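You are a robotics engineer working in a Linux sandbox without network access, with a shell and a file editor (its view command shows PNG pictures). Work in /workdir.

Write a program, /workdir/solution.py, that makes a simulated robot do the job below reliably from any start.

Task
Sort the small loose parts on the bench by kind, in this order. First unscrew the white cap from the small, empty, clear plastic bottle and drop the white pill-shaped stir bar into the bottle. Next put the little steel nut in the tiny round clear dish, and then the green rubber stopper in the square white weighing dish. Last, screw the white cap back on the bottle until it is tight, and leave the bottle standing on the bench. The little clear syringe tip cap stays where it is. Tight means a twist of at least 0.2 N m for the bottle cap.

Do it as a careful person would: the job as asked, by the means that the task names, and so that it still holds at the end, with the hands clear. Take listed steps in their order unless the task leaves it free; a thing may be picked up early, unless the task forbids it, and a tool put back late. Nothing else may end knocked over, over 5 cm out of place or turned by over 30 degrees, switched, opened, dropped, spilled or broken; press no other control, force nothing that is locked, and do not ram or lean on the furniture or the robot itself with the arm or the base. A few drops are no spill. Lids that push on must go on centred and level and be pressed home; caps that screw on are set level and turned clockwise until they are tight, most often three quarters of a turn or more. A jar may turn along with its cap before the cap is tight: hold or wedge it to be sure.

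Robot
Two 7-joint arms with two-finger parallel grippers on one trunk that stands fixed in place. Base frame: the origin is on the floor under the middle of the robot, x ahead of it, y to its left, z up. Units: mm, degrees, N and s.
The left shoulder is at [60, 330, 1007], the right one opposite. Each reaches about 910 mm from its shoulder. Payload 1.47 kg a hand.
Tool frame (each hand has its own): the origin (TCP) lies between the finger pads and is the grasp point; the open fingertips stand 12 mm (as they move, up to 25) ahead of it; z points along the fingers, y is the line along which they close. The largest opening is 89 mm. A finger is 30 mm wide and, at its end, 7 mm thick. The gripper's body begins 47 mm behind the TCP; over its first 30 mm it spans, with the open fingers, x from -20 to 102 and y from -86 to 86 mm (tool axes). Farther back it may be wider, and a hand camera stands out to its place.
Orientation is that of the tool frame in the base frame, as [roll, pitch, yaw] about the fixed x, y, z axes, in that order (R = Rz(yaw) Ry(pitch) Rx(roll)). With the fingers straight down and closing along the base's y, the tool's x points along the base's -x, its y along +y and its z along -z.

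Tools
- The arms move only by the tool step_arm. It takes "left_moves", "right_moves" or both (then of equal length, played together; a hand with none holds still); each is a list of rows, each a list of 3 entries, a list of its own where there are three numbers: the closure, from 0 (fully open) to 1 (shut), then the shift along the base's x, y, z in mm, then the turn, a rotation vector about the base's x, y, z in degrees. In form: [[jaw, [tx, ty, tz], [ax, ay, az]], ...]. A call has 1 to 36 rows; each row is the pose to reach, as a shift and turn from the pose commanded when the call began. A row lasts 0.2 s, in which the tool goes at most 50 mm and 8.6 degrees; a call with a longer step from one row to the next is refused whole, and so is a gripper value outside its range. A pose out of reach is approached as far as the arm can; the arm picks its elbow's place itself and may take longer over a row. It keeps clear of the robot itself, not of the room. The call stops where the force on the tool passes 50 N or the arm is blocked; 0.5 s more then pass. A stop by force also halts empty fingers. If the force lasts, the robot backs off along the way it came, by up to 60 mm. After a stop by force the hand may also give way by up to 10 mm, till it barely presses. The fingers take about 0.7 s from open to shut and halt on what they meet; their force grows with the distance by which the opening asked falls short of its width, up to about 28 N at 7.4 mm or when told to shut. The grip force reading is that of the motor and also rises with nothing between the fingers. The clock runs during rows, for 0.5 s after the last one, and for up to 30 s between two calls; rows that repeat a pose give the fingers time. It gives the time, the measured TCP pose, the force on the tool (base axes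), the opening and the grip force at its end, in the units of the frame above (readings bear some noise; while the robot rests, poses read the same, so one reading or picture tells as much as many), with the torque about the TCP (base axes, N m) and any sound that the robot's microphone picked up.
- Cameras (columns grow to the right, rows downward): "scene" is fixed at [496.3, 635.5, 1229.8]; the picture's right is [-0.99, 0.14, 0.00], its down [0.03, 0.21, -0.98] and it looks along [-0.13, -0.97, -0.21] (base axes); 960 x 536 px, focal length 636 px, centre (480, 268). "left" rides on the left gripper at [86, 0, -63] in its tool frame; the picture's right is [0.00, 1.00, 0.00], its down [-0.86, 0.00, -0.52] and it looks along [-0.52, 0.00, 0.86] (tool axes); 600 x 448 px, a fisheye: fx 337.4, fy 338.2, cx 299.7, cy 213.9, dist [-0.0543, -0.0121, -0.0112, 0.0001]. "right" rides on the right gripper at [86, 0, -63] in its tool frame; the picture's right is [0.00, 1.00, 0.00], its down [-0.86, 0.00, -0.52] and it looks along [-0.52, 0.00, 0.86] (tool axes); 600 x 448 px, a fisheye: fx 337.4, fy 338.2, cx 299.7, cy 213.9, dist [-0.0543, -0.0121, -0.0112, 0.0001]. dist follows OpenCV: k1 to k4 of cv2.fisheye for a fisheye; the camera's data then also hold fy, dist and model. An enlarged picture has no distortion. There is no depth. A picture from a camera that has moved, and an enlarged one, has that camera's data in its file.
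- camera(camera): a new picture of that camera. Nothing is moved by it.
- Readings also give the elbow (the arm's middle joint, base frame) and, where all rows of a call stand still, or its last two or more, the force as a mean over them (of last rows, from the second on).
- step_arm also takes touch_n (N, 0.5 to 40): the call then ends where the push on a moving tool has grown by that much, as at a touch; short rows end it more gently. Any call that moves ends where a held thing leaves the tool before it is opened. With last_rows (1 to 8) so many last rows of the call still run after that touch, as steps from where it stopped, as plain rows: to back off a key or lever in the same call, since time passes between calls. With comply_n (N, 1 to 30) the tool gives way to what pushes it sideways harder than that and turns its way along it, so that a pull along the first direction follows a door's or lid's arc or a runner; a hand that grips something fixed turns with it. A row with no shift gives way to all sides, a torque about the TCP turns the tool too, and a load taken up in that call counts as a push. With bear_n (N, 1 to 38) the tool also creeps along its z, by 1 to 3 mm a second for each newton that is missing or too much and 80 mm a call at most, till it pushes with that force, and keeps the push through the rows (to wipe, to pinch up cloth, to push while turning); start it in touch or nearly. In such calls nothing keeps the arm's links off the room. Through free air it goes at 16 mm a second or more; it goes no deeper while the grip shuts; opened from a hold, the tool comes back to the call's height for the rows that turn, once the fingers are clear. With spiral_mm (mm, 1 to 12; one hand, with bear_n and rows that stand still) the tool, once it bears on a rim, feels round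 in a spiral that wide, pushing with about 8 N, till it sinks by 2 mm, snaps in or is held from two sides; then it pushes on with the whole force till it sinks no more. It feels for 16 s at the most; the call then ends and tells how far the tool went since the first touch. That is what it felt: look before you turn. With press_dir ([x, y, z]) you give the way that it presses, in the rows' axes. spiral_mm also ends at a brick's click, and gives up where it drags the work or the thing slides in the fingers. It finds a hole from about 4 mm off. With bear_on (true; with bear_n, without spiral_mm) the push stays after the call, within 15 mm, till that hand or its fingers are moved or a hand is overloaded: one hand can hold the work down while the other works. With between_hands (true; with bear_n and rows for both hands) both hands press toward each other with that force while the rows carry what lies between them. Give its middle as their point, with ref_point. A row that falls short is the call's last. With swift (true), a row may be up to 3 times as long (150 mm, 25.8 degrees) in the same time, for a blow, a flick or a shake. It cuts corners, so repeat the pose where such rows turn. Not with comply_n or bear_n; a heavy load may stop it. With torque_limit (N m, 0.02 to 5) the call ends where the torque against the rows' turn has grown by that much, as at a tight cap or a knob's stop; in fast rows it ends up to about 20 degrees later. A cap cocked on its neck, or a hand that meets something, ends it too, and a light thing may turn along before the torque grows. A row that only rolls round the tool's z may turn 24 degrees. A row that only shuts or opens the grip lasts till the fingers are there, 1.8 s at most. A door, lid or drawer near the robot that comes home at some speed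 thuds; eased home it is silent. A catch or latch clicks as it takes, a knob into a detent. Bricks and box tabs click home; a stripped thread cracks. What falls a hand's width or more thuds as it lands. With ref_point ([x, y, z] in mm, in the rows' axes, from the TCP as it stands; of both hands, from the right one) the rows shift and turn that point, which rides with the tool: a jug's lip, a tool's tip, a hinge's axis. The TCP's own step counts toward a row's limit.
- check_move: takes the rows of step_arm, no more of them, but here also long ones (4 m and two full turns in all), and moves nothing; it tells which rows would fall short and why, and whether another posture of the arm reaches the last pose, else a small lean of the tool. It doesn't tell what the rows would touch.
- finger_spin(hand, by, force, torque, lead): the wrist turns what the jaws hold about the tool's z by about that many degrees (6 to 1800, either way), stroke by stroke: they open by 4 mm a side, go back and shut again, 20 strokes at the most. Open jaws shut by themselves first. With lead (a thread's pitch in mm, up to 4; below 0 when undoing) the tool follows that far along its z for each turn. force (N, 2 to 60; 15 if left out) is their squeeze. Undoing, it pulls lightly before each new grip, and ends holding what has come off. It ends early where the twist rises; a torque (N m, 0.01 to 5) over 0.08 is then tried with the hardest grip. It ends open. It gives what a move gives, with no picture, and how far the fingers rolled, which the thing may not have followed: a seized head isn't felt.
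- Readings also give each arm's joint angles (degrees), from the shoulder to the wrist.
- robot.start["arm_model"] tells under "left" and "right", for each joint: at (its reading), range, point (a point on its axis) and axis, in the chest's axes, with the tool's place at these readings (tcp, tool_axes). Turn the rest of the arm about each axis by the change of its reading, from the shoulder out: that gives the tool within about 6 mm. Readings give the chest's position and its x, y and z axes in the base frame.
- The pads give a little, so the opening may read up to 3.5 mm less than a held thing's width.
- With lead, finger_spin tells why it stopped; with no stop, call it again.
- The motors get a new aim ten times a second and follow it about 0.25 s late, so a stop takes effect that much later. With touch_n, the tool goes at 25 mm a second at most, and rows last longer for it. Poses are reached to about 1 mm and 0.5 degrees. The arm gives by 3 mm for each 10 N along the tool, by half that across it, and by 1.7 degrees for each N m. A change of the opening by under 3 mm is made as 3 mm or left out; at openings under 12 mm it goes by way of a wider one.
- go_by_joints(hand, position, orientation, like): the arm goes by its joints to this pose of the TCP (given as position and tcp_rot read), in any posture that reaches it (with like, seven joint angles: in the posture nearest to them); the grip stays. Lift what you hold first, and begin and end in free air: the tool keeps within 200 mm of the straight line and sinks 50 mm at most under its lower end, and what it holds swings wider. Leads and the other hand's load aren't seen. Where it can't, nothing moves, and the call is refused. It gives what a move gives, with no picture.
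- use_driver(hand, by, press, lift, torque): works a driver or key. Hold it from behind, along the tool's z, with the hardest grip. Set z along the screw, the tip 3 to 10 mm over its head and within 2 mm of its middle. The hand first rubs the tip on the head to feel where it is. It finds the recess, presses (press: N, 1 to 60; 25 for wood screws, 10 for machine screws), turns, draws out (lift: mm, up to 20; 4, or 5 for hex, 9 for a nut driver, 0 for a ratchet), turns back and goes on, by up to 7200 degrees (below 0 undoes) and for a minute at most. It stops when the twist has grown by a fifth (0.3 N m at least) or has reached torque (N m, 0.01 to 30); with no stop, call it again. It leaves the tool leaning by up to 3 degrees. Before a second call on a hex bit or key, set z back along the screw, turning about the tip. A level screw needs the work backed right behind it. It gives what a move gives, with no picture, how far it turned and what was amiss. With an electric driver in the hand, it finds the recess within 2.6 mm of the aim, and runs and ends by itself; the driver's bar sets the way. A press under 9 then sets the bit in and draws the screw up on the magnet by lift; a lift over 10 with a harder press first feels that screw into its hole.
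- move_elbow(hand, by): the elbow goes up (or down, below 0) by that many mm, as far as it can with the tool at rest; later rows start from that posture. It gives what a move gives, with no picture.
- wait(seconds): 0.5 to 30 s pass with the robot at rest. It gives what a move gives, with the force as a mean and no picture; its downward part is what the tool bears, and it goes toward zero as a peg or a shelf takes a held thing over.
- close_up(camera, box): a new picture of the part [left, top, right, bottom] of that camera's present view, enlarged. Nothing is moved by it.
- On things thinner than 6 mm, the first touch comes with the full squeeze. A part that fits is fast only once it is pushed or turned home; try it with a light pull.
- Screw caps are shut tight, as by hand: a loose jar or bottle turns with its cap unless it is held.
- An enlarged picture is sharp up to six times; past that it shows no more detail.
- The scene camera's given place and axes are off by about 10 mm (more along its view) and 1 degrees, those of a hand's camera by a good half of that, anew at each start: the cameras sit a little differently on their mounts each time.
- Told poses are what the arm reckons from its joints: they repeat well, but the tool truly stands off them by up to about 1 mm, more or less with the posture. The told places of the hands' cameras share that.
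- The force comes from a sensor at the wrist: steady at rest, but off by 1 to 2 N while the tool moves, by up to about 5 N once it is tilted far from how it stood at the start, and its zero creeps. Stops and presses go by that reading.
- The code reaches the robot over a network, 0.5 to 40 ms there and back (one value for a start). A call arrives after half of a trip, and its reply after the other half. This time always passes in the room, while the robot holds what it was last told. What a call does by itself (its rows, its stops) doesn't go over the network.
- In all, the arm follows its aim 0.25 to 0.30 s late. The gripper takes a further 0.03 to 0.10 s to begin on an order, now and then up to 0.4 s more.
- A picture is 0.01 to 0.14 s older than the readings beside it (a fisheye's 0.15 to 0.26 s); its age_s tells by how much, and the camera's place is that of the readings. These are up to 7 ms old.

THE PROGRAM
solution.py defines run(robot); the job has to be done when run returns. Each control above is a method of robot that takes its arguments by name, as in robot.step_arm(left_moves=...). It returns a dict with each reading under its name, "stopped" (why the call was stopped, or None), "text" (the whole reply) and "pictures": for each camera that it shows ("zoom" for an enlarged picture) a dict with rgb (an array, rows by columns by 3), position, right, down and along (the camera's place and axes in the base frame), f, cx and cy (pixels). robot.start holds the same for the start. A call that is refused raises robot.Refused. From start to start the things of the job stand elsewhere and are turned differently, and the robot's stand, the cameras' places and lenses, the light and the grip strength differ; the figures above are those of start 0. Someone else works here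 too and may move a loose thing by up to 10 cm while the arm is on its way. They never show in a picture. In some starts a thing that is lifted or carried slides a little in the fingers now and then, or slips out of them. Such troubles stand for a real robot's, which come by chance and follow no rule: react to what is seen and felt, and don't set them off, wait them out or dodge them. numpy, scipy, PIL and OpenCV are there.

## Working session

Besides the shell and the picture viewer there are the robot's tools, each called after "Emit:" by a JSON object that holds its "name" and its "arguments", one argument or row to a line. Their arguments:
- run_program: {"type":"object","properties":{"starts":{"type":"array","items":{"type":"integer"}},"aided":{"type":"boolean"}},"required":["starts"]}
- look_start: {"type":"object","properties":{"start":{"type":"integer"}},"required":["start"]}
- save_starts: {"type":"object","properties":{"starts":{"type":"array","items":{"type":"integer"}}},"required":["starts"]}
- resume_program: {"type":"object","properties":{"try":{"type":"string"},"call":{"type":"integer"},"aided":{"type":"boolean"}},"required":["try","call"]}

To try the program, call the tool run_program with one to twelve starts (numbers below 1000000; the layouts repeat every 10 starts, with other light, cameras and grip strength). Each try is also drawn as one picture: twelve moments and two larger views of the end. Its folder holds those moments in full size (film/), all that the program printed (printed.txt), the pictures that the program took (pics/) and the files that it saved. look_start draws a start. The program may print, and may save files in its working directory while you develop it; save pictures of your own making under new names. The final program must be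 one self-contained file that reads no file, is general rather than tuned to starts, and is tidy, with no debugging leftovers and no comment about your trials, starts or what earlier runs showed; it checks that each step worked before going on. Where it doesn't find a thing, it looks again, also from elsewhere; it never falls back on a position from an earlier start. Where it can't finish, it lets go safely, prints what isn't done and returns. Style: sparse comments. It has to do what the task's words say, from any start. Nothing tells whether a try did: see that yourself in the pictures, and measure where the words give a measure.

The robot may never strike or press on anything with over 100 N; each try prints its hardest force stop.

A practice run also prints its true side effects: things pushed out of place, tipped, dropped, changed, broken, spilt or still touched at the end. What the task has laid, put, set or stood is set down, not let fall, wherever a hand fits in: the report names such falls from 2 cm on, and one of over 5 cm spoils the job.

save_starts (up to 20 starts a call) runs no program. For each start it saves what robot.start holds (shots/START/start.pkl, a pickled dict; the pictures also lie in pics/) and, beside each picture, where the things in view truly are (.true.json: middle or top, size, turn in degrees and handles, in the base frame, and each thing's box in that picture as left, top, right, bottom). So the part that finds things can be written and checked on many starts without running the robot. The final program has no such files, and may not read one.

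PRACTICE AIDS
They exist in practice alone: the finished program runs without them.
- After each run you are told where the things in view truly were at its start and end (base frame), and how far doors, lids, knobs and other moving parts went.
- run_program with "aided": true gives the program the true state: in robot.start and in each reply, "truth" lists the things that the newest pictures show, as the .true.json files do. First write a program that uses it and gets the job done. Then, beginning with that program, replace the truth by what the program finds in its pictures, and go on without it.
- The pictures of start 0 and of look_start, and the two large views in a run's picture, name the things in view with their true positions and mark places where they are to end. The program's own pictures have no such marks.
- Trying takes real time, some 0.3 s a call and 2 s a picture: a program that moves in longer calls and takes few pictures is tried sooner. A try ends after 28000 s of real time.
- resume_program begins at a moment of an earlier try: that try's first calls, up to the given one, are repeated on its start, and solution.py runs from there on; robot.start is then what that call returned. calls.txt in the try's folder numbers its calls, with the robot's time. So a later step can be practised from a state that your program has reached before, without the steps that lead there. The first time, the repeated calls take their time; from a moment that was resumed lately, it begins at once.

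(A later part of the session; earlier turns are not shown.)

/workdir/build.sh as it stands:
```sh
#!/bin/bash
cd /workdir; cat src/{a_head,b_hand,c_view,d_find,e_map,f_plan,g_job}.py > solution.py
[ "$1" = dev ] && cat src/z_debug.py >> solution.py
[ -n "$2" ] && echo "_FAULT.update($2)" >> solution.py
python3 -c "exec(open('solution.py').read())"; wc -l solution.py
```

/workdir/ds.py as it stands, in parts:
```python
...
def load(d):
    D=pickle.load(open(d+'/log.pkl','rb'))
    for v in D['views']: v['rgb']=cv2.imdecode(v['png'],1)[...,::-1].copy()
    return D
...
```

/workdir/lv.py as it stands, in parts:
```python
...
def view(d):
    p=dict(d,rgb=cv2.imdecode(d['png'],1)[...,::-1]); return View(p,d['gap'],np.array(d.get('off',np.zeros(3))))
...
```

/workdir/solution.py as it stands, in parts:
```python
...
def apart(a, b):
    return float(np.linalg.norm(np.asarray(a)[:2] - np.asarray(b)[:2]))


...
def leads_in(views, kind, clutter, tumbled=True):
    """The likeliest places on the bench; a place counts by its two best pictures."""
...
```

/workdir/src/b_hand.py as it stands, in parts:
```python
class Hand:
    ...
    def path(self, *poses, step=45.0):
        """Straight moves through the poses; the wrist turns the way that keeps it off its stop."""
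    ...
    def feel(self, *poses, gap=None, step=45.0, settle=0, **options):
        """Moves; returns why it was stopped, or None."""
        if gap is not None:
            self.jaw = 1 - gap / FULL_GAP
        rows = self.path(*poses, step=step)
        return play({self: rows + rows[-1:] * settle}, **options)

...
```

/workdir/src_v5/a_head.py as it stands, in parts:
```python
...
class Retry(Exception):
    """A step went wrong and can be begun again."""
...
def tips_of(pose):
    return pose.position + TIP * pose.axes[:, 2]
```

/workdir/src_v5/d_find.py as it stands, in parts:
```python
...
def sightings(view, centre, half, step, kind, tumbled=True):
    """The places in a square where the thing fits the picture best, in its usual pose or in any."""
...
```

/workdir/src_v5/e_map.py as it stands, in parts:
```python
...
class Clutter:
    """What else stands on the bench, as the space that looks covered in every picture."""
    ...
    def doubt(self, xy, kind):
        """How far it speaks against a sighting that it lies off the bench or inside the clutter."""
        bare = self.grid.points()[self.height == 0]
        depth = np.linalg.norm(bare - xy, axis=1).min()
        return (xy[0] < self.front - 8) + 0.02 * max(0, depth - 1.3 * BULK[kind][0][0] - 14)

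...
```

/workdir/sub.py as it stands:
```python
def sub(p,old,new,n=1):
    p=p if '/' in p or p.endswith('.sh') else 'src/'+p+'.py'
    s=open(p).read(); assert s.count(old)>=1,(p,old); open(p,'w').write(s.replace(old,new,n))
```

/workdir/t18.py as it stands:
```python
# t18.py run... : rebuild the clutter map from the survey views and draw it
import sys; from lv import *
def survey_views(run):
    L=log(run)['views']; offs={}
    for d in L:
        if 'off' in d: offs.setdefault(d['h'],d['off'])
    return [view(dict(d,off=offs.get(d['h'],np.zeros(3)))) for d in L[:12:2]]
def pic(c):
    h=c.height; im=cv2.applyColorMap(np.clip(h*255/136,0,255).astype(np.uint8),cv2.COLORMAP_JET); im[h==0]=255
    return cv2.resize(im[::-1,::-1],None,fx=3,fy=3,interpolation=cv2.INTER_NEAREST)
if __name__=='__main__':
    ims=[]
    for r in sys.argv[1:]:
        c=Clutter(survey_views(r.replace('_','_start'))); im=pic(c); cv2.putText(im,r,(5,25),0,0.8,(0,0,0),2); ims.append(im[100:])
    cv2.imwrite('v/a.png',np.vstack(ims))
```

```bash
cd /workdir && cat src/c_view.py src/f_plan.py src/z_debug.py; ls runs | tail -40
```

```text
def fingertip(gap):
    """How far the fingertips stand ahead of the TCP."""
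    return float(np.interp(gap, [0, 10, 20, 33, 50, 70, 89], [24.3, 25.2, 25.2, 24.8, 22.8, 18.5, 12.2]))


class Grid:
    """A level raster; index [i, j] runs along x and y."""

    def __init__(self, low, high, step):
        self.low, self.step = np.asarray(low, float), step
        self.shape = tuple(int(n) + 1 for n in (np.asarray(high) - self.low) / step)
        self.centre = (self.low + high) / 2

    @classmethod
    def around(cls, centre, half, step):
        return cls(np.asarray(centre)[:2] - half, np.asarray(centre)[:2] + half, step)

    def place(self, index):
        return self.low + self.step * np.asarray(index, float)

    def index(self, xy):
        return (np.asarray(xy)[..., :2] - self.low) / self.step

    def points(self):
        return self.place(np.moveaxis(np.indices(self.shape), 0, -1))


class View:
    """An enlarged picture of a hand's camera, with the hand's pose; `offset` corrects the camera's told place."""

    def __init__(self, picture, gap, offset):
        self.rgb, self.focal = np.asarray(picture["rgb"], np.float32), picture["f"]
        camera = np.column_stack([picture["right"], picture["down"], picture["along"]])
        self.lens = np.array([[self.focal, 0, picture["cx"]], [0, self.focal, picture["cy"]], [0, 0, 1]]) @ camera.T
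        self.gap, self.offset = gap, offset
        self.axes = camera @ CAMERA_AXES.T
        self.position = picture["position"] - self.axes @ CAMERA_PLACE

    @property
    def eye(self):
        return self.position + self.axes @ (CAMERA_PLACE + self.offset)

    def project(self, points):
        q = (np.asarray(points) - self.eye) @ self.lens.T
        return q[..., :2] / np.maximum(q[..., 2:], 1e-6)

    def project_tool(self, points):
        return self.project(self.position + np.asarray(points) @ self.axes.T)

    def clear(self):
        """1 where the picture is not taken up by the hand's own fingers."""
        mask = np.ones(self.rgb.shape[:2], np.float32)
        tip, inner = fingertip(self.gap), self.gap / 2 - 1.2
        parts = (inner + 9.5, tip + 1.2, tip - 12), (inner + 16, tip - 9, -25), (95, tip - 45, -45)
        for side in (-1, 1):
            for outer, front, back in parts:
                corners = [[x, side * y, z] for x in (-16.5, 16.5) for y in (inner, outer) for z in (front, back)]
                outline = np.clip(self.project_tool(corners), -5000, 5000).astype(np.int32)
                cv2.fillConvexPoly(mask, cv2.convexHull(outline), 0)
        return mask

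    def bench_colour(self):
        pixels = self.rgb[::6, ::6].reshape(-1, 3)
        tone = pixels.mean(1)
        return np.median(pixels[tone >= np.percentile(tone, 65)], axis=0)

    def onto(self, image, grid, height):
        """The image as it falls on the level plane `height` over the bench."""
        corner = at(grid.low, BENCH + height) - self.eye
        warp = self.lens @ np.column_stack([[0, grid.step, 0], [grid.step, 0, 0], corner])
        return cv2.warpPerspective(image, warp, grid.shape[::-1], flags=cv2.INTER_LINEAR | cv2.WARP_INVERSE_MAP)

    def flatten(self, grid, height):
        """Colours on that plane, and where they are valid."""
        pixels = grid.step * self.focal / np.linalg.norm(at(grid.centre, BENCH + height) - self.eye)
        image = cv2.GaussianBlur(self.rgb, (0, 0), 0.4 * pixels) if pixels > 1.2 else self.rgb
        return self.onto(image, grid, height), self.onto(self.clear(), grid, height) > 0.99


def camera_offset(views):
    """Where the camera really sits against its told place (tool axes), from the outline of the open fingers."""
    brightest = np.max([cv2.GaussianBlur(v.rgb.mean(2), (0, 0), 1.3) for v in views], axis=0) + 8
    view = views[0]
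    tip, inner = fingertip(view.gap), view.gap / 2
    edges = [([15, inner + 3, tip], [15, inner + 6, tip], [1, 0, 1]),
             ([15, inner + 7, tip - 2], [15, inner + 7, tip - 9], [0, 1, 0]),
             ([11, inner, tip - 1], [-10, inner, tip - 1], [0, -1, 0]),
             ([-14, inner, tip - 5], [-14, inner, tip - 14], [-1, -1, 0])]
    points = np.concatenate([np.linspace(a, b, 6) * [1, side, 1] for a, b, _ in edges for side in (-1, 1)])
    outward = np.concatenate([np.tile(n, (6, 1)) * [1, side, 1] for _, _, n in edges for side in (-1, 1)])
    outward = 0.4 * outward / np.linalg.norm(outward, axis=1, keepdims=True)

    def contrast(offsets):
        pixels = [view.project_tool(points + k * outward + view.offset - offsets[:, None]) for k in (1, -1)]
        bright, dark = [ndimage.map_coordinates(brightest, [p[..., 1], p[..., 0]], order=1, mode="nearest")
                        for p in pixels]
        return np.tanh(2 * (bright - dark) / (bright + dark)).mean(1)

    sight = np.array([[0.66, 0, 0.75], [0, 1, 0], [-0.75, 0, 0.66]])
    best = np.zeros(3)
    for span, count in ((18, 61), (1.2, 13), (0.3, 7)):
        across, along = np.linspace(-span, span, count), np.linspace(-span, span, 13) * (1 if span > 5 else 3)
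        offsets = best + np.stack(np.meshgrid(across, across, along), -1).reshape(-1, 3) @ sight
        best = offsets[np.argmax(contrast(offsets))]
    return best


def block(x, y, z):
    axes = [np.linspace(low, high, int((high - low) / 13) + 2) for low, high in (x, y, z)]
    return np.stack(np.meshgrid(*axes), -1).reshape(-1, 3)


def hand_points(gap):
    """Points over the gripper, its camera and the wrist, in tool axes."""
    tip, inner, knuckle = fingertip(gap), gap / 2, np.interp(gap, [0, 33, 89], [60, 68, 88])
    finger = np.concatenate([block((-15, 15), (inner, inner + 7), (tip - 11, tip)),
                             block((-15, 15), (inner, inner + 13), (tip - 40, tip - 11)),
                             block((-15, 15), (inner + 13, knuckle), (-50, -36))])
    body = np.concatenate([block((-26, 36), (-51, 51), (-60, -47)), block((-26, 36), (-51, 51), (-140, -100)),
                           block((40, 114), (-13, 13), (-75, -62)), block((-59, -33), (-18, 18), (-117, -77))])
    wrist = [at(42 * unit(a), z) for a in range(0, 360, 40) for z in range(-280, -140, 25)]
    return np.concatenate([finger, finger * [1, -1, 1], body, wrist])


# Upright cylinders (radius, height) that each thing fills.
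BULK = {"capped bottle": [(31, 82), (17, 112)], "bottle": [(31, 82), (12, 109)], "cap": [(17, 21)],
        "bar": [(10, 8)], "nut": [(6, 5)], "dish": [(22, 7)], "stopper": [(16, 36)], "tray": [(48, 26)]}

# middle, tips: heights of the grasp point and the fingertips; offsets: where along the tool's x the thing may lie;
# roll: the most sideways lean; pitches: the leans to choose from.
PITCHES, FLIP = range(-20, 33, 4), -28
Grip = namedtuple("Grip", "middle tips opening widths offsets roll pitches", defaults=((0,), 12, PITCHES))
GRIPS = {
    ("bar", "lying"): Grip(4, 0, 24, (6, 10), (-12,), 9),
    ("nut", "upright"): Grip(2.5, 0, 26, (3, 14), (0, -7, 7, -11, 11), 3),
    ("stopper", "upright"): Grip(30, 20, 44, (18, 29)),
    ("stopper", "inverted"): Grip(28, 17, 42, (12, 29)),
    ("stopper", "lying"): Grip(12, 3, 44, (12, 29)),
    ("cap", "upright"): Grip(14, 6, 50, (30, 35), (0,), 0),
    ("cap", "inverted"): Grip(14, 1.5, 50, (30, 35), (-2,), 0, (FLIP,)),
    ("cap", "lying"): Grip(16.5, 1.5, 50, (30, 35), (-6,), 0, (FLIP, 0, 16)),
}

# middle, up, along: the thing's grasp point and axes in the tool frame; under: how far it reaches below that point;
# level: it was taken standing upright, with the fingers straight down.
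Load = namedtuple("Load", "kind width middle up along under level")
Plan = namedtuple("Plan", "cost pose")


def least_height(axes, opening, floor):
    """The TCP's height at which the lowest corner of the fingers is `floor` over the bench."""
    return BENCH + floor + np.abs(axes[2]) @ [15, opening / 2 + 7, TIP]


def flips(axes):
    """Whether a grip leans so far back that what it holds can be set down a quarter turn over."""
    return axes[2, 0] < -0.45


class Bench:
    """What is believed to stand where, and the poses that keep clear of it."""

    def __init__(self):
        self.things, self.clutter = {}, None
        self.holding_arm = []  # the bulk of the left arm while it holds the bottle
        self.misses = []  # azimuths from which a grasp has just failed

    def room(self, points, ignore=()):
        """Distance from each point to the nearest thing."""
        room = self.clutter.room(points)
        bulks = [(seen, *size, 26 * (kind == "tray"))
                 for kind, seen in self.things.items() if kind not in ignore for size in BULK[kind]]
        for seen, radius, height, flat in bulks + self.holding_arm:
            local = np.abs((points[..., :2] - seen.xy) @ np.column_stack([unit(seen.turn), unit(seen.turn + 90)]))
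            outside = np.linalg.norm(np.maximum(0, local - flat), axis=-1) + 1.38 * flat - radius
            beside = np.maximum(outside, flat - local.max(-1))
            room = np.minimum(room, np.hypot(np.maximum(0, beside), np.maximum(0, points[..., 2] - BENCH - height)))
        return room

    def doubt(self, kind, point, eye):
        """How far the line of sight speaks against a sighting; the bottle's neck looks like other round things."""
        hidden = self.room(np.linspace(point, eye, 40)[1:20], [kind, "stopper"]).min() < 1
        at_rim = point + (eye - point) * (RIM - point[2]) / (eye[2] - point[2])
        neck = kind in ("cap", "dish") and "bottle" in self.things and apart(at_rim, self.things["bottle"].xy) < 16
        return self.clutter.doubt(point[:2], kind) + 0.1 * hidden + neck

    def distance(self, kind, other):
        return apart(self.things[kind].xy, self.things[other].xy) if {kind, other} <= set(self.things) else np.inf

    def crowding(self, pose, points, ignore):
        """0 for a pose with room to spare, over 1 for one that may touch; low points weigh more."""
        placed = pose.position + points @ pose.axes.T
        tight = np.maximum(0, 1 - self.room(placed, ignore) / 22) ** 2
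        return tight.max() + tight @ np.interp(placed[:, 2] - BENCH, [20, 60], [0.06, 0.01])

    def carry_height(self, hand, *stations):
        """The least height of the fingertips at which the load passes these (place, azimuth), if it is a low one."""
        bottom = hand.load.middle - hand.load.under * hand.load.up
        points = np.vstack([hand_points(hand.gap), bottom])
        for height in max(0, bottom[2] - TIP) + np.array([48, 85, 130]):
            poses = [hand.hover(xy, height, azimuth) for xy, azimuth in stations]
            way = hand.path(*poses, step=12)[len(hand.path(poses[0], step=12)) - 1:]
            if min(self.room(position + points @ axes.T).min() for position, axes in way) > 18:
                return height
        return None

    def best_pose(self, hand, xy, opening, ignore, attitudes, plans_for):
        """The easiest and roomiest plan in reach, among these (azimuth, pitch, roll); `plans_for` takes tool axes."""
        outward, points, options = hand.outward(xy), hand_points(opening), []
        for azimuth, pitch, roll in attitudes:
            lean, inward = pitch * unit(azimuth) + roll * unit(azimuth + 90), abs(wrap(azimuth - outward))
            if inward < 158 and lean @ unit(outward) > -13:
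                effort = 0.006 * abs(pitch) + 0.004 * max(0, -pitch) + 0.004 * abs(roll) ** 2 + 0.02 * abs(roll)
                effort += 0.0004 * abs(wrap(azimuth - hand.azimuth))
                effort += 0.0006 * max(0, inward - 90) + 0.3 * (inward > 145)
                options.append((effort, azimuth, lean))
        best = Plan(np.inf, None)
        for effort, azimuth, lean in sorted(options, key=lambda option: option[0]):
            if effort > best.cost:
                break
            for price, pose in plans_for(attitude(azimuth, lean)):
                if effort + price < best.cost and hand.reaches(pose):
                    cost = effort + price + self.crowding(pose, points, ignore)
                    best = Plan(cost, pose) if cost < best.cost else best
        return best

    def grasp(self, hand, kind, near=None):
        """The pose to grip the thing from, with about the azimuth `near` if that is given."""
        seen = self.things[kind]
        grip = GRIPS[kind, seen.pose]

        def plans_for(axes):
            azimuth, height = azimuth_and_lean(axes)[0], least_height(axes, grip.opening, grip.tips)
            price = 0.5 * sum(abs(wrap(azimuth - miss)) < 25 for miss in self.misses)
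            if kind == "cap" and seen.pose == "lying":
                price += 0.9 * (not flips(axes)) + 0.4 * (abs(wrap(azimuth - seen.turn)) > 90)
            elif kind == "cap":
                price += 0.6 * (axes[2, 2] > -0.999)
            for x in grip.offsets:
                depth = (BENCH + grip.middle - height - x * axes[2, 0]) / axes[2, 2]
                shallow = 0 if flips(axes) else max(0, depth - TIP + 0.7 * (grip.middle - grip.tips))
                pose = Pose(at(seen.xy - (axes @ [x, 0, depth])[:2], height), axes)
                if depth <= TIP:
                    yield Plan(price + 0.3 * shallow + 0.005 * abs(x - grip.offsets[0]), pose)

        if seen.pose == "lying":
            azimuths = [a for a in (seen.turn, seen.turn + 180) if near is None or abs(wrap(a - near)) < 90]
        else:
            azimuths = range(0, 360, 10) if near is None else [near]
        attitudes = product(azimuths, grip.pitches, range(-grip.roll, grip.roll + 1, 3))
        ignore = [kind, "dish"] if self.distance(kind, "dish") < 22 else [kind]
        return self.best_pose(hand, seen.xy, grip.opening, ignore, attitudes, plans_for)

    def release(self, hand, xy, floor, tips, ignore, near=None):
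        """The pose that stands the load on a floor of that height, as far as the fingertips' least height allows."""
        load = hand.load
        righting = load.kind == "cap" and not load.level

        @cache
        def next_flip(azimuth):
            pose = Pose(at(xy + 12 * unit(azimuth), BENCH + 31), attitude(azimuth, FLIP * unit(azimuth)))
            return self.crowding(pose, hand_points(50), ignore)

        def plans_for(axes):
            middle, tilt = axes @ load.middle, np.degrees(np.arccos(min(1, axes[2] @ load.up)))
            height = max(least_height(axes, load.width + 9, tips), BENCH + floor + load.under - middle[2])
            price = (0.1 if load.kind in ("cap", "stopper") else 0.003) * tilt
            if righting:
                price += 0.5 * next_flip(round(azimuth_and_lean(axes)[0]))
            yield Plan(price, Pose(at(xy - middle[:2], height), axes))

        level = np.degrees(np.arctan2(load.up[0], -load.up[2]))
        azimuths = range(0, 360, 10) if near is None else [near]
        if righting:
            azimuths = hand.outward(xy) + np.array([-95, -85, -70, 70, 85, 95])
        attitudes = product(azimuths, [level, *PITCHES], range(-12, 13, 3))
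        return self.best_pose(hand, xy, load.width + 14, ignore, attitudes, plans_for)

    def free_spot(self, near, hands, ignore=(), room=62):
        """Bare bench close to `near` that the hands reach from straight above."""
        places = Grid([self.clutter.front + 55, -450], [750, 450], 10.0).points().reshape(-1, 2)
        reach = np.max([np.linalg.norm(places - hand.shoulder[:2], axis=1) for hand in hands], axis=0)
        low, high = (self.room(np.column_stack([places, np.full(len(places), BENCH + h)]), ignore) for h in (4, 70))
        cost = 4 * np.maximum(0, room - low) + 3 * np.maximum(0, room + 23 - high)
        cost += 0.5 * np.linalg.norm(places - near, axis=1) + 0.25 * reach + 1000 * (reach > 635)
        return places[np.argmin(cost)]

    def hold_poses(self, holder, turner, kind):
        """Poses for holding the bottle from the side, the roomiest first."""
        xy, points, plans = self.things[kind].xy, hand_points(FULL_GAP), []
        for swing in (*range(15, 61, 5), *range(-45, -14, 5)):
            heading = holder.outward(xy) + swing
            if abs(wrap(heading - turner.outward(xy))) < 110:
                pose = hold_pose(xy, heading)
                effort = 0.003 * abs(abs(swing) - 32) + 0.15 * (swing < 0)
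                plans.append(Plan(effort + self.crowding(pose, points, [kind]), pose))
        return [plan.pose for plan in sorted(plans, key=lambda plan: plan.cost)]


def hold_pose(xy, heading):
    return Pose(at(xy - 8 * unit(heading), BENCH + 54), attitude(heading, 80 * unit(heading)))


# ---------- development only ----------
import pickle, time, traceback, functools
_LOG, _TXT, _TR, _CTX, _JOB, _CNT = [], [], {}, [], [], {}
_FAULT = {}
_N = {'capped bottle':'bottle cap','bottle':'plastic bottle','cap':'bottle cap','bar':'magnetic stir bar','nut':'steel nut','dish':'small clear dish','stopper':'rubber stopper','tray':'weighing dish'}
class _Spy:
    def __init__(self, r): self._r, self.start, self.Refused, self.clock = r, r.start, r.Refused, 0; self.note(r.start)
    def note(self, rep):
        self.clock = rep.get('clock', self.clock)
        for t in rep.get('truth', []) or []:
            if t['name'] in _N.values() or t['name'] == 'syringe tip cap':
                o = _TR.get(t['name']); _TR[t['name']] = t
                if o and np.linalg.norm(np.subtract(o['centre'], t['centre'])) > 1.8: _TXT.append(f"        ~ {t['name']} {t['centre']} yaw {t['yaw']} tilt {t['tilt']}")
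    def __getattr__(self, n):
        def f(**k):
            if n == 'step_arm' and _JOB:
                for hand in _JOB[0].hands:
                    rows = k.get(hand.name + '_moves')
                    if rows and hand.load and hand.pose.position[2] + max(r[1][2] for r in rows) > 965 and 'touch_n' not in k and len(rows) > 3 and rows[-1][1][2] > -20:
                        c = _CNT[hand.load.kind] = _CNT.get(hand.load.kind, 0) + 1
                        if c in _FAULT.get('drop', {}).get(hand.load.kind, ()) and ('set_down' in _CTX or 'over_bottle' in _CTX or _CTX[-1] == 'drop_bar'):
                            _TXT.append('!!! TEST drop ' + hand.load.kind)
                            m = max(2, len(rows) * 2 // 3); j = max(0, 1 - (hand.gap + 10) / 89)
                            k[hand.name + '_moves'] = [[j if m - 2 <= i < m + 1 else r[0], r[1], r[2]] for i, r in enumerate((rows[:m] + [rows[m - 1]] * 5))]
                        elif c in _FAULT.get('drop', {}).get(hand.load.kind, ()): _CNT[hand.load.kind] -= 1
            rep = getattr(self._r, n)(**k)
            if n == 'wait': pass
            elif n == 'close_up':
                p = rep['pictures']['zoom']
                _LOG.append(dict({a: b for a, b in p.items() if a != 'rgb'}, png=cv2.imencode('.png', p['rgb'][..., ::-1])[1], h=k['camera'], gap=self.state[k['camera'] + '_finger_gap'], tag=_CTX[-1] if _CTX else '', ctx='/'.join(_CTX), clock=self.clock))
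            else:
                for h in ('left', 'right'):
                    if h + '_moves' in k or k.get('hand') == h:
                        az, ln = azimuth_and_lean(Rotation.from_euler('xyz', rep[h + '_tcp_rot'], degrees=True).as_matrix())
                        ex = [l for l in rep['text'].split('\n') if l and not l.startswith(('left', 'right', 'chest', 'clock', 'stopped'))]
                        _TXT.append(f"    {self.n} t{rep['clock']} {n[:2]} {h[0]} {rep[h+'_position']} az{az:.0f} ln{np.linalg.norm(ln):.0f} g{rep[h+'_finger_gap']} F{rep[h+'_wrist_force']} Tz{rep[h+'_torque'][2]} {({a:b for a,b in k.items() if 'moves' not in a} or '') if n=='step_arm' else ''} {(rep['stopped'] or '')[:130]} {ex or ''}")
            self.note(rep); self.n += 1
            for hand in _JOB[0].hands if _JOB and n == 'step_arm' else ():
                t = [t for t in rep.get('truth', []) if hand.load and t['name'] == _N[hand.load.kind]]
                if t and rep[hand.name + '_finger_gap'] > 2:
                    o = Rotation.from_euler('xyz', rep[hand.name + '_tcp_rot'], degrees=True).as_matrix().T @ (np.array(t[0]['centre']) - rep[hand.name + '_position'])
                    b = _CNT.setdefault(id(hand.load), [o, hand.load])
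                    if np.linalg.norm(o - b[0]) > 1.9: _TXT.append(f'!!! SLID {hand.load.kind} {(o - b[0]).round(1)}'); b[0] = o
            if n == 'close_up': _LOG[-1]['truth'] = dict(_TR)
            return rep
        return f
    n = 1
def _wrap(name):
    f = getattr(Job, name)
    @functools.wraps(f)
    def g(self, *a, **k):
        lab = name + '(' + ','.join(x.name[0] if isinstance(x, Hand) else x for x in a if isinstance(x, (str, Hand))) + ')'
        if name not in ('sight', 'approach'): _TXT.append(lab)
        _CTX.append(name)
        if name in ('approach', 'hold_bottle'):
            q = self.bottle if name == 'hold_bottle' else a[1]
            if q in _FAULT.get('shift', ()) and q in self.things and ('shift', q) not in _CNT:
                _CNT['shift', q] = 1; rs = np.random.RandomState(int(self.things[q].xy[0] * 100)); d = rs.uniform(50, 100) * unit(rs.uniform(0, 360))
                self.things[q] = self.things[q]._replace(xy=self.things[q].xy + d); _TXT.append(f'!!! TEST shift {q} {d.round()}')
        try:
            if name == 'sight': exp = self.things[a[1]].xy if len(a) < 4 else a[3]
            r = f(self, *a, **k)
            if name == 'sight':
                if a[1] == 'cap' and _FAULT.get('flip') and 'flip' not in _CNT and r is not None: self.things['cap'] = self.things['cap']._replace(pose='inverted')
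                s = self.things.get(a[1]); t = _TR.get(_N[a[1]]); _LOG[-1].update(name=a[1], half=a[2], exp=exp, res=r, seen=tuple(s) if s else None, off=a[0].camera_offset)
                _TXT.append(f"  #{len(_LOG)-1} {lab} half {a[2]} -> " + ('NONE' if r is None else f"moved {r:.1f} score {s.score:.2f} {s.xy.round(1)} {s.pose} turn {s.turn:.0f}" + (f" err {(s.xy - t['centre'][:2]).round(1)}" if t else '')))
            if name == 'pick' and a[1] == 'cap': _CNT['flip'] = 1
            if name == 'survey':
                _TXT.append('  ' + ' '.join(f"{q}:{s.score:.2f}{s.xy.round()}/{self.leads[q][0].score if self.leads.get(q) else 0:.2f}" for q, s in self.things.items()) + f' front {self.bench.clutter.front} cam {self.left.camera_offset.round(1)} {self.right.camera_offset.round(1)}')
            return r
        except Retry as e:
            if not getattr(e, 'seen', 0): e.seen = 1; _TXT.append(f'!!! {e}')
            raise
        finally: _CTX.pop()
    setattr(Job, name, g)
for _n in ('survey', 'sight', 'search', 'approach', 'pick', 'set_down', 'put', 'drop_bar', 'hold_bottle', 'over_bottle', 'unscrew', 'screw_on', 'recover', 'take_cap_off', 'seat_cap', 'tighten', 'let_go_safely'):
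    if hasattr(Job, _n): _wrap(_n)
_ch = Bench.carry_height
def _c(self, hand, *st):
    h = _ch(self, hand, *st); _TXT.append(f'  carry{len(st)} {h}'); return h
Bench.carry_height = _c
_hc = unevenness
def unevenness(*a):
    r = _hc(*a); _TXT.append(f'  uneven {r:.3f}'); return r - (1 if _FAULT.get('peer') and 2 <= _CNT.setdefault('u', [0]).__iadd__([0]).__len__() - 1 <= 5 else 0)
_init = Job.__init__
def _i(self, robot): _init(self, robot); robot.state = self.left.state; _JOB.append(self)
Job.__init__ = _i
_run = run
def run(robot):
    t0 = time.time()
    try: _run(_Spy(robot))
    except Exception as e: _TXT.append(traceback.format_exc()); print('EXC', repr(e)[:200])
    finally:
        _TXT.append(f'real {time.time()-t0:.0f}')
        open('trace.txt', 'w').write('\n'.join(_TXT) + '\n'); pickle.dump(dict(views=_LOG, truth=_TR), open('log.pkl', 'wb'))
027_start216
027_start217
027_start218
027_start219
027_start224
028_start216
029_start216
030_start216
031_start216
032_start230
032_start231
032_start232
032_start233
032_start234
032_start235
032_start236
032_start237
032_start238
032_start239
033_start101
033_start202
033_start218
033_start231
033_start233
033_start234
034_start240
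034_start241
034_start242
034_start243
034_start244
034_start245
034_start246
034_start247
034_start248
034_start249
035_start245
036_start101
036_start125
036_start243
036_start245
```

```bash
cd /workdir && grep -n -B14 -A12 "fell short" runs/036_start125/trace.txt | cut -c1-230 | head -80; grep -n "!!!" runs/036_*/trace.txt | cut -c1-200; cat lv.py | head -40
```

```text
189-  #38 sight(r,cap) half 30 -> moved 0.3 score 0.48 [ 586.4 -249.8] upright turn 0
190-    183 t330.8 st r [585.3, -249.7, 965.5] az40 ln0 g49.9 F[0.7, -0.2, -0.9] Tz0.01 {'touch_n': 8}  
191-    184 t332.7 st r [585.6, -249.8, 930.4] az40 ln0 g49.9 F[0.3, -0.1, -1.3] Tz0.01 {'touch_n': 3}  
192-    185 t333.9 st r [585.6, -249.8, 930.5] az40 ln0 g32.9 F[0.2, -0.2, -1.0] Tz0.01   
193-hold_bottle()
194-over_bottle()
195-  carry2 None
196-    186 t336.9 st r [636.2, -87.4, 1099.9] az24 ln2 g32.9 F[0.3, -0.3, -1.3] Tz0.01   
197-  #39 sight(r,bottle) half 12 -> moved 1.0 score 0.37 [637.5 -88.2] upright turn 0
198-    189 t339.4 st r [637.2, -88.5, 1053.6] az25 ln0 g32.9 F[0.4, -0.3, -1.1] Tz0.0   
199-    190 t340.9 st r [636.6, -88.6, 1039.2] az25 ln0 g32.9 F[1.1, 0.1, 0.3] Tz0.0 {'touch_n': 3} stopped in row 1 (right hand): the force on the tool changed by as much as was asked; the commanded pose now lies on the row's lin
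200-    191 t343.5 st r [637.2, -87.3, 1024.6] az25 ln0 g32.9 F[-1.5, -0.9, 8.8] Tz0.03 {'bear_n': 8}  
201-    192 t345.1 st r [637.2, -87.3, 1024.7] az25 ln0 g43.9 F[0.5, -0.3, -0.7] Tz0.01   
202-    193 t346.1 st r [638.3, -88.0, 1017.7] az24 ln0 g43.9 F[0.5, -0.1, -0.9] Tz0.01   
203:!!! the right hand fell short
204-recover()
205-    194 t347.4 st r [638.1, -87.7, 1084.4] az24 ln0 g43.9 F[0.7, -0.2, -1.2] Tz0.0   
206-    195 t349.6 go r [399.7, -200.3, 1170.4] az90 ln0 g43.9 F[0.4, -0.4, -0.7] Tz0.0   
207-screw_on()
208-take_cap_off()
209-hold_bottle()
210-over_bottle()
211-    196 t354.6 st r [638.3, -88.2, 1084.0] az-36 ln0 g48.0 F[0.5, -0.2, -1.1] Tz0.0   
212-  #40 sight(r,capped bottle) half 12 -> moved 2.1 score 0.49 [635.7 -87.2] upright turn 0
213-    199 t359.6 st r [636.2, -86.2, 1022.2] az-36 ln0 g48.0 F[0.7, -0.4, -1.0] Tz0.01 {'touch_n': 4}  
214-    200 t360.6 st r [636.2, -86.2, 1022.1] az-36 ln0 g43.9 F[0.7, -0.3, -0.9] Tz0.01   
215-    201 t361.6 st r [636.2, -86.2, 1022.1] az-36 ln0 g43.9 F[0.6, -0.2, -0.9] Tz0.01   
runs/036_start101/trace.txt:99:!!! the nut slipped out
runs/036_start125/trace.txt:141:!!! the tray was not seen in its place
runs/036_start125/trace.txt:203:!!! the right hand fell short
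# lv.py out cols width run:idx ... : montage of logged views, with found (red) and true (green) outlines
import sys,pickle,cv2,numpy as np
import importlib.util
ns={}; exec(''.join(open(f'/workdir/src/{p}.py').read() for p in 'a_head b_hand c_view d_find e_map f_plan'.split()),ns); globals().update({k:v for k,v in ns.items() if not k.startswith('__')})
N={'capped bottle':'bottle cap','capped':'bottle cap','bottle':'plastic bottle','cap':'bottle cap','bar':'magnetic stir bar','nut':'steel nut','dish':'small clear dish','stopper':'rubber stopper','tray':'weighing dish'}
_c={}
def log(run):
    if run not in _c: _c[run]=pickle.load(open(f'/workdir/runs/{run}/log.pkl','rb'))
    return _c[run]
def view(d):
    p=dict(d,rgb=cv2.imdecode(d['png'],1)[...,::-1]); return View(p,d['gap'],np.array(d.get('off',np.zeros(3))))
def draw(d,marks=True):
    v=view(d); im=cv2.imdecode(d['png'],1).copy(); k=d.get('name')
    if k and k!='stopper' and marks:
        t=d['truth'].get(N[k]); L=[]
        if t: L.append((t['centre'][:2],t['yaw'],(0,200,0)))
        if d.get('res') is not None: L.append((d['seen'][1],d['seen'][2],(0,0,255)))
        for xy,a,col in L:
            ps=d['seen'][3] if d.get('res') is not None else 'lying' if k=='bar' else 'upright'; ray=at(xy,900)-v.eye
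            for h,f,w in SHAPES[k,ps].outlines:
                p=f(complex(*ray[:2])/ray[2]/np.exp(1j*np.radians(a)))[0]; q=p[::25]*np.exp(1j*np.radians(a))
                for u in v.project(np.column_stack([xy[0]+q.real,xy[1]+q.imag,np.full(len(q),900+h)])): cv2.circle(im,tuple(int(x) for x in np.clip(u,-9999,9999)),1,col,-1)
    return im
def montage(out,ims,cols,w):
    ims=[cv2.resize(i,(w,w),interpolation=cv2.INTER_AREA) for i in ims]
    while len(ims)%cols: ims.append(np.zeros_like(ims[0]))
    cv2.imwrite(f'/workdir/v/{out}.png',np.vstack([np.hstack(ims[i:i+cols]) for i in range(0,len(ims),cols)]))
if __name__=='__main__':
    out,cols,w=sys.argv[1],int(sys.argv[2]),int(sys.argv[3]); ims=[]
    for a in sys.argv[4:]:
        run,ix=a.split(':'); run=run.replace('_','_start')
        for i in ix.split(','):
            im=draw(log(run)['views'][int(i)],not out.endswith('raw')); cv2.putText(im,f'{a.split(":")[0]}:{i}',(5,25),0,0.8,(255,0,0),2); ims.append(im)
    montage(out,ims,cols,w)
```

```bash
cd /workdir && cp -r src src_v6pre && python3 - <<'E'
from sub import sub
sub('b_hand','''        if self.feel(*poses, **options):
            raise Retry(f"the {self.name} hand met something")
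        if np.linalg.norm(tips_of(self.pose) - tips_of(poses[-1])) > 6:
            self.cramped = True
            raise Retry(f"the {self.name} hand fell short")
''','''        for way, slack in ((poses, 4), (poses[-1:], 6)):
            if self.feel(*way, **options):
                raise Retry(f"the {self.name} hand met something")
            if np.linalg.norm(tips_of(self.pose) - tips_of(poses[-1])) < slack:
                return
        self.cramped = True
        raise Retry(f"the {self.name} hand fell short")
''')
E
cat > t26.py <<'E'
# t26.py: raw survey sightings for all logged surveys -> sv.pkl
import sys,glob,os,json; from t18 import *
from multiprocessing import Pool
KINDS=("capped bottle","bar","nut","dish","stopper","tray")
def one(r):
    try:
        L=log(r)['views']
        if len(L)<12 or L[0]['tag']!='survey' or L[11]['tag']!='survey': return None
        vs=survey_views(r); c=Clutter(vs); out={}
        for k in KINDS:
            out[k]=[(i,s.score,s.xy,s.turn,s.pose,c.doubt(s.xy,k)) for i,v in enumerate(vs) for s in sightings(v,v.eye,250,0.7,k,False)]
        return r,out
    except Exception as e: return r,repr(e)
if __name__=='__main__':
    rs=sorted(os.path.basename(os.path.dirname(p)) for p in glob.glob('runs/*/log.pkl'))
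    rs=[r for r in rs if int(r[:3])>=22]
    print(len(rs))
    with Pool(os.cpu_count()) as p: R=[x for x in p.map(one,rs,1) if x]
    pickle.dump(R,open('sv.pkl','wb')); print(len(R),[x for x in R if isinstance(x[1],str)])
E
nproc; time OMP_NUM_THREADS=1 python3 t26.py; ls shots/0 shots/0/pics; ls runs/036_start125
```

```text
2
46
45 []
shots/0:
pics
start.pkl

shots/0/pics:
000_left.json
000_left.png
000_left.true.json
000_right.json
000_right.png
000_right.true.json
000_scene.json
000_scene.png
000_scene.true.json
calls.txt
film
film.png
log.pkl
pics
printed.txt
solution.py
trace.txt
real	6m12.800s
user	11m51.075s
sys	0m12.971s
```

```bash
cd /workdir && cat > t27.py <<'E'
import pickle,json,numpy as np
R=pickle.load(open('sv.pkl','rb'))
N={'capped bottle':'plastic bottle','bar':'magnetic stir bar','nut':'steel nut','dish':'small clear dish','stopper':'rubber stopper','tray':'weighing dish'}
def truth(s):
    T={}
    for st in range(s%10,60,10):
        for c in ('scene','left','right'):
            j=json.load(open(f'shots/{st}/pics/000_{c}.true.json'))
            j=j if isinstance(j,list) else j.get('things',j)
            for t in j: T.setdefault(t['name'],np.array(t['centre'][:2]))
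    return T
def leads(S,w,per_view):
    rest=sorted([s for s in S if s[5]<0.3],key=lambda s:-s[1]); J=[]
    while rest:
        near=[np.linalg.norm(s[2]-rest[0][2])<9 for s in rest]
        g=[s for s,c in zip(rest,near) if c]; rest=[s for s,c in zip(rest,near) if not c]
        if per_view:
            seen=set(); g=[s for s in g if not (s[0] in seen or seen.add(s[0]))]
        sc=[s[1] for s in g]+[0]
        J.append((w*sc[0]+(1-w)*sc[1],np.mean([s[2] for s in g[:3]],0),len(g)))
    return sorted(J,key=lambda s:-s[0])
for w,pv in ((.5,0),(.5,1),(.6,1),(.7,1),(.8,1),(1,1)):
    print('w',w,pv)
    for k in N:
        M=[]
        for r,out in R:
            T=truth(int(r.split('start')[1]))
            if N[k] not in T: continue
            J=leads(out[k],w,pv); t=T[N[k]]
            good=max([j[0] for j in J if np.linalg.norm(j[1]-t)<14],default=0); bad=max([j[0] for j in J if np.linalg.norm(j[1]-t)>=14],default=0)
            M.append((good-bad,good,bad,r))
        M.sort(); print(f'  {k:14} n{len(M)} mingood {min(m[1] for m in M):.2f} maxbad {max(m[2] for m in M):.2f}',' '.join(f'{m[3][:3]}_{m[3][9:]}:{m[1]:.2f}/{m[2]:.2f}' for m in M[:4]))
E
python3 t27.py
```

```text
w 0.5 0
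  capped bottle  n45 mingood 0.23 maxbad 0.31 022_209:0.23/0.19 033_233:0.32/0.26 032_233:0.32/0.26 027_213:0.33/0.26
  bar            n45 mingood 0.00 maxbad 0.41 030_216:0.00/0.35 031_216:0.00/0.34 022_207:0.62/0.41 032_236:0.63/0.37
  nut            n45 mingood 0.00 maxbad 0.63 031_216:0.00/0.63 030_216:0.00/0.61 032_239:0.25/0.13 022_209:0.26/0.08
  dish           n45 mingood 0.51 maxbad 0.56 032_232:0.51/0.45 027_212:0.55/0.43 031_216:0.72/0.56 022_209:0.61/0.42
  stopper        n45 mingood 0.00 maxbad 0.72 031_216:0.00/0.72 030_216:0.00/0.72 035_245:0.65/0.00 022_209:0.66/0.00
  tray           n45 mingood 0.47 maxbad 0.53 036_125:0.47/0.51 036_245:0.75/0.53 032_235:0.80/0.47 030_216:0.80/0.44
w 0.5 1
  capped bottle  n45 mingood 0.23 maxbad 0.31 033_233:0.32/0.26 032_233:0.32/0.26 027_213:0.33/0.26 036_243:0.34/0.27
  bar            n45 mingood 0.00 maxbad 0.41 030_216:0.00/0.35 031_216:0.00/0.34 022_207:0.62/0.41 032_236:0.63/0.37
  nut            n45 mingood 0.00 maxbad 0.63 031_216:0.00/0.63 030_216:0.00/0.61 032_239:0.25/0.13 022_209:0.26/0.08
  dish           n45 mingood 0.51 maxbad 0.56 032_232:0.51/0.45 027_212:0.55/0.43 031_216:0.72/0.56 022_209:0.61/0.42
  stopper        n45 mingood 0.00 maxbad 0.72 031_216:0.00/0.72 030_216:0.00/0.72 035_245:0.65/0.00 022_209:0.66/0.00
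  tray           n45 mingood 0.47 maxbad 0.53 036_125:0.47/0.26 036_245:0.75/0.53 032_235:0.80/0.47 030_216:0.80/0.44
w 0.6 1
  capped bottle  n45 mingood 0.28 maxbad 0.37 030_216:0.36/0.30 031_216:0.36/0.28 027_213:0.40/0.31 036_243:0.41/0.32
  bar            n45 mingood 0.00 maxbad 0.41 030_216:0.00/0.36 031_216:0.00/0.34 022_207:0.62/0.41 022_206:0.63/0.38
  nut            n45 mingood 0.00 maxbad 0.64 031_216:0.00/0.64 030_216:0.00/0.63 032_239:0.30/0.16 022_209:0.31/0.10
  dish           n45 mingood 0.51 maxbad 0.57 032_232:0.51/0.46 027_212:0.55/0.43 031_216:0.73/0.57 022_209:0.62/0.43
  stopper        n45 mingood 0.00 maxbad 0.73 031_216:0.00/0.73 030_216:0.00/0.72 035_245:0.65/0.00 022_209:0.66/0.00
  tray           n45 mingood 0.56 maxbad 0.54 036_245:0.77/0.54 036_125:0.56/0.31 032_235:0.83/0.47 030_216:0.80/0.44
w 0.7 1
  capped bottle  n45 mingood 0.32 maxbad 0.43 030_216:0.37/0.35 031_216:0.37/0.33 027_213:0.46/0.36 036_243:0.48/0.38
  bar            n45 mingood 0.00 maxbad 0.42 030_216:0.00/0.36 031_216:0.00/0.35 022_207:0.63/0.42 022_206:0.63/0.39
  nut            n45 mingood 0.00 maxbad 0.64 031_216:0.00/0.64 030_216:0.00/0.64 032_239:0.35/0.19 022_209:0.36/0.11
  dish           n45 mingood 0.51 maxbad 0.57 032_232:0.51/0.46 027_212:0.56/0.43 022_208:0.55/0.40 027_218:0.56/0.41
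  stopper        n45 mingood 0.00 maxbad 0.73 031_216:0.00/0.73 030_216:0.00/0.72 035_245:0.65/0.00 022_209:0.66/0.00
  tray           n45 mingood 0.65 maxbad 0.55 036_245:0.80/0.55 036_125:0.65/0.37 030_216:0.80/0.44 032_235:0.85/0.47
w 0.8 1
  capped bottle  n45 mingood 0.37 maxbad 0.49 030_216:0.38/0.40 031_216:0.38/0.37 027_213:0.53/0.42 036_243:0.55/0.43
  bar            n45 mingood 0.00 maxbad 0.42 030_216:0.00/0.36 031_216:0.00/0.35 022_207:0.63/0.42 022_206:0.63/0.40
  nut            n45 mingood 0.00 maxbad 0.66 030_216:0.00/0.66 031_216:0.00/0.65 032_239:0.40/0.21 022_209:0.41/0.13
  dish           n45 mingood 0.51 maxbad 0.60 032_232:0.51/0.47 027_218:0.56/0.47 033_218:0.56/0.47 022_208:0.56/0.46
  stopper        n45 mingood 0.00 maxbad 0.73 031_216:0.00/0.73 030_216:0.00/0.73 035_245:0.65/0.00 036_245:0.66/0.00
  tray           n45 mingood 0.75 maxbad 0.56 036_245:0.83/0.56 036_125:0.75/0.42 030_216:0.80/0.45 027_210:0.93/0.54
w 1 1
  capped bottle  n45 mingood 0.40 maxbad 0.61 030_216:0.40/0.50 031_216:0.41/0.47 027_214:0.64/0.61 032_235:0.51/0.47
  bar            n45 mingood 0.00 maxbad 0.49 031_216:0.00/0.39 030_216:0.00/0.37 022_209:0.66/0.49 027_224:0.65/0.48
  nut            n45 mingood 0.00 maxbad 0.69 030_216:0.00/0.69 031_216:0.00/0.66 032_239:0.50/0.27 032_232:0.57/0.29
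  dish           n45 mingood 0.52 maxbad 0.69 027_218:0.56/0.58 033_218:0.56/0.58 022_208:0.57/0.57 032_238:0.57/0.56
  stopper        n45 mingood 0.00 maxbad 0.74 031_216:0.00/0.74 030_216:0.00/0.73 035_245:0.65/0.00 036_245:0.66/0.00
  tray           n45 mingood 0.81 maxbad 0.60 031_216:0.81/0.50 036_245:0.89/0.59 027_218:0.86/0.55 036_101:0.91/0.60
```

```bash
cd /workdir && python3 - <<'E'
from sub import sub
sub('d_find','''    sighted = [s for view in views for s in sightings(view, view.eye, 250, 0.7, kind, tumbled)
               if clutter.doubt(s.xy, kind) < 0.3]
    rest, joined = sorted(sighted, key=lambda s: -s.score), []
    while rest:
        near = [np.linalg.norm(s.xy - rest[0].xy) < 9 for s in rest]
        group = [s for s, close in zip(rest, near) if close]
        rest = [s for s, close in zip(rest, near) if not close]
        score, xy = sum(s.score for s in group[:2]) / 2, np.mean([s.xy for s in group[:3]], axis=0)
        joined.append(group[0]._replace(score=score, xy=xy))
''','''    sighted = [(s, view) for view in views for s in sightings(view, view.eye, 250, 0.7, kind, tumbled)
               if clutter.doubt(s.xy, kind) < 0.3]
    rest, joined = sorted(sighted, key=lambda pair: -pair[0].score), []
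    while rest:
        best, source = rest[0]
        others = [s for s, view in rest if apart(s.xy, best.xy) < 9 and view is not source][:2]
        rest = [(s, view) for s, view in rest if apart(s.xy, best.xy) >= 9]
        score = 0.6 * best.score + 0.4 * (others[0].score if others else 0)
        joined.append(best._replace(score=score, xy=np.mean([s.xy for s in (best, *others)], axis=0)))
''')
E
./build.sh && cat > t28.py <<'E'
from t18 import *
for r in ('036_start125','036_start245','032_start239'):
    vs=survey_views(r); c=Clutter(vs)
    print(r,[(k,[(round(s.score,2),s.xy.round().tolist()) for s in leads_in(vs,k,c,False)[:2]]) for k in ("capped bottle","nut","tray")])
E
python3 t28.py; awk 'length>120' solution.py; python3 -m pyflakes solution.py 2>&1 | head; cp solution.py final_v6.py; cp -r src src_v6
```

```text
1364 solution.py
036_start125 [('capped bottle', [(0.63, [637.0, -88.0]), (0.27, [525.0, -26.0])]), ('nut', [(0.55, [486.0, 248.0])]), ('tray', [(0.56, [496.0, -360.0]), (0.31, [499.0, 15.0])])]
036_start245 [('capped bottle', [(0.64, [635.0, -88.0]), (0.3, [524.0, 11.0])]), ('nut', [(0.56, [481.0, 247.0]), (0.1, [520.0, -536.0])]), ('tray', [(0.77, [495.0, -362.0]), (0.54, [510.0, -366.0])])]
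032_start239 [('capped bottle', [(0.37, [434.0, -252.0]), (0.18, [559.0, 126.0])]), ('nut', [(0.3, [484.0, 463.0]), (0.16, [466.0, -484.0])]), ('tray', [(0.86, [587.0, -200.0]), (0.32, [726.0, 134.0])])]
python3.13: No module named pyflakes
```

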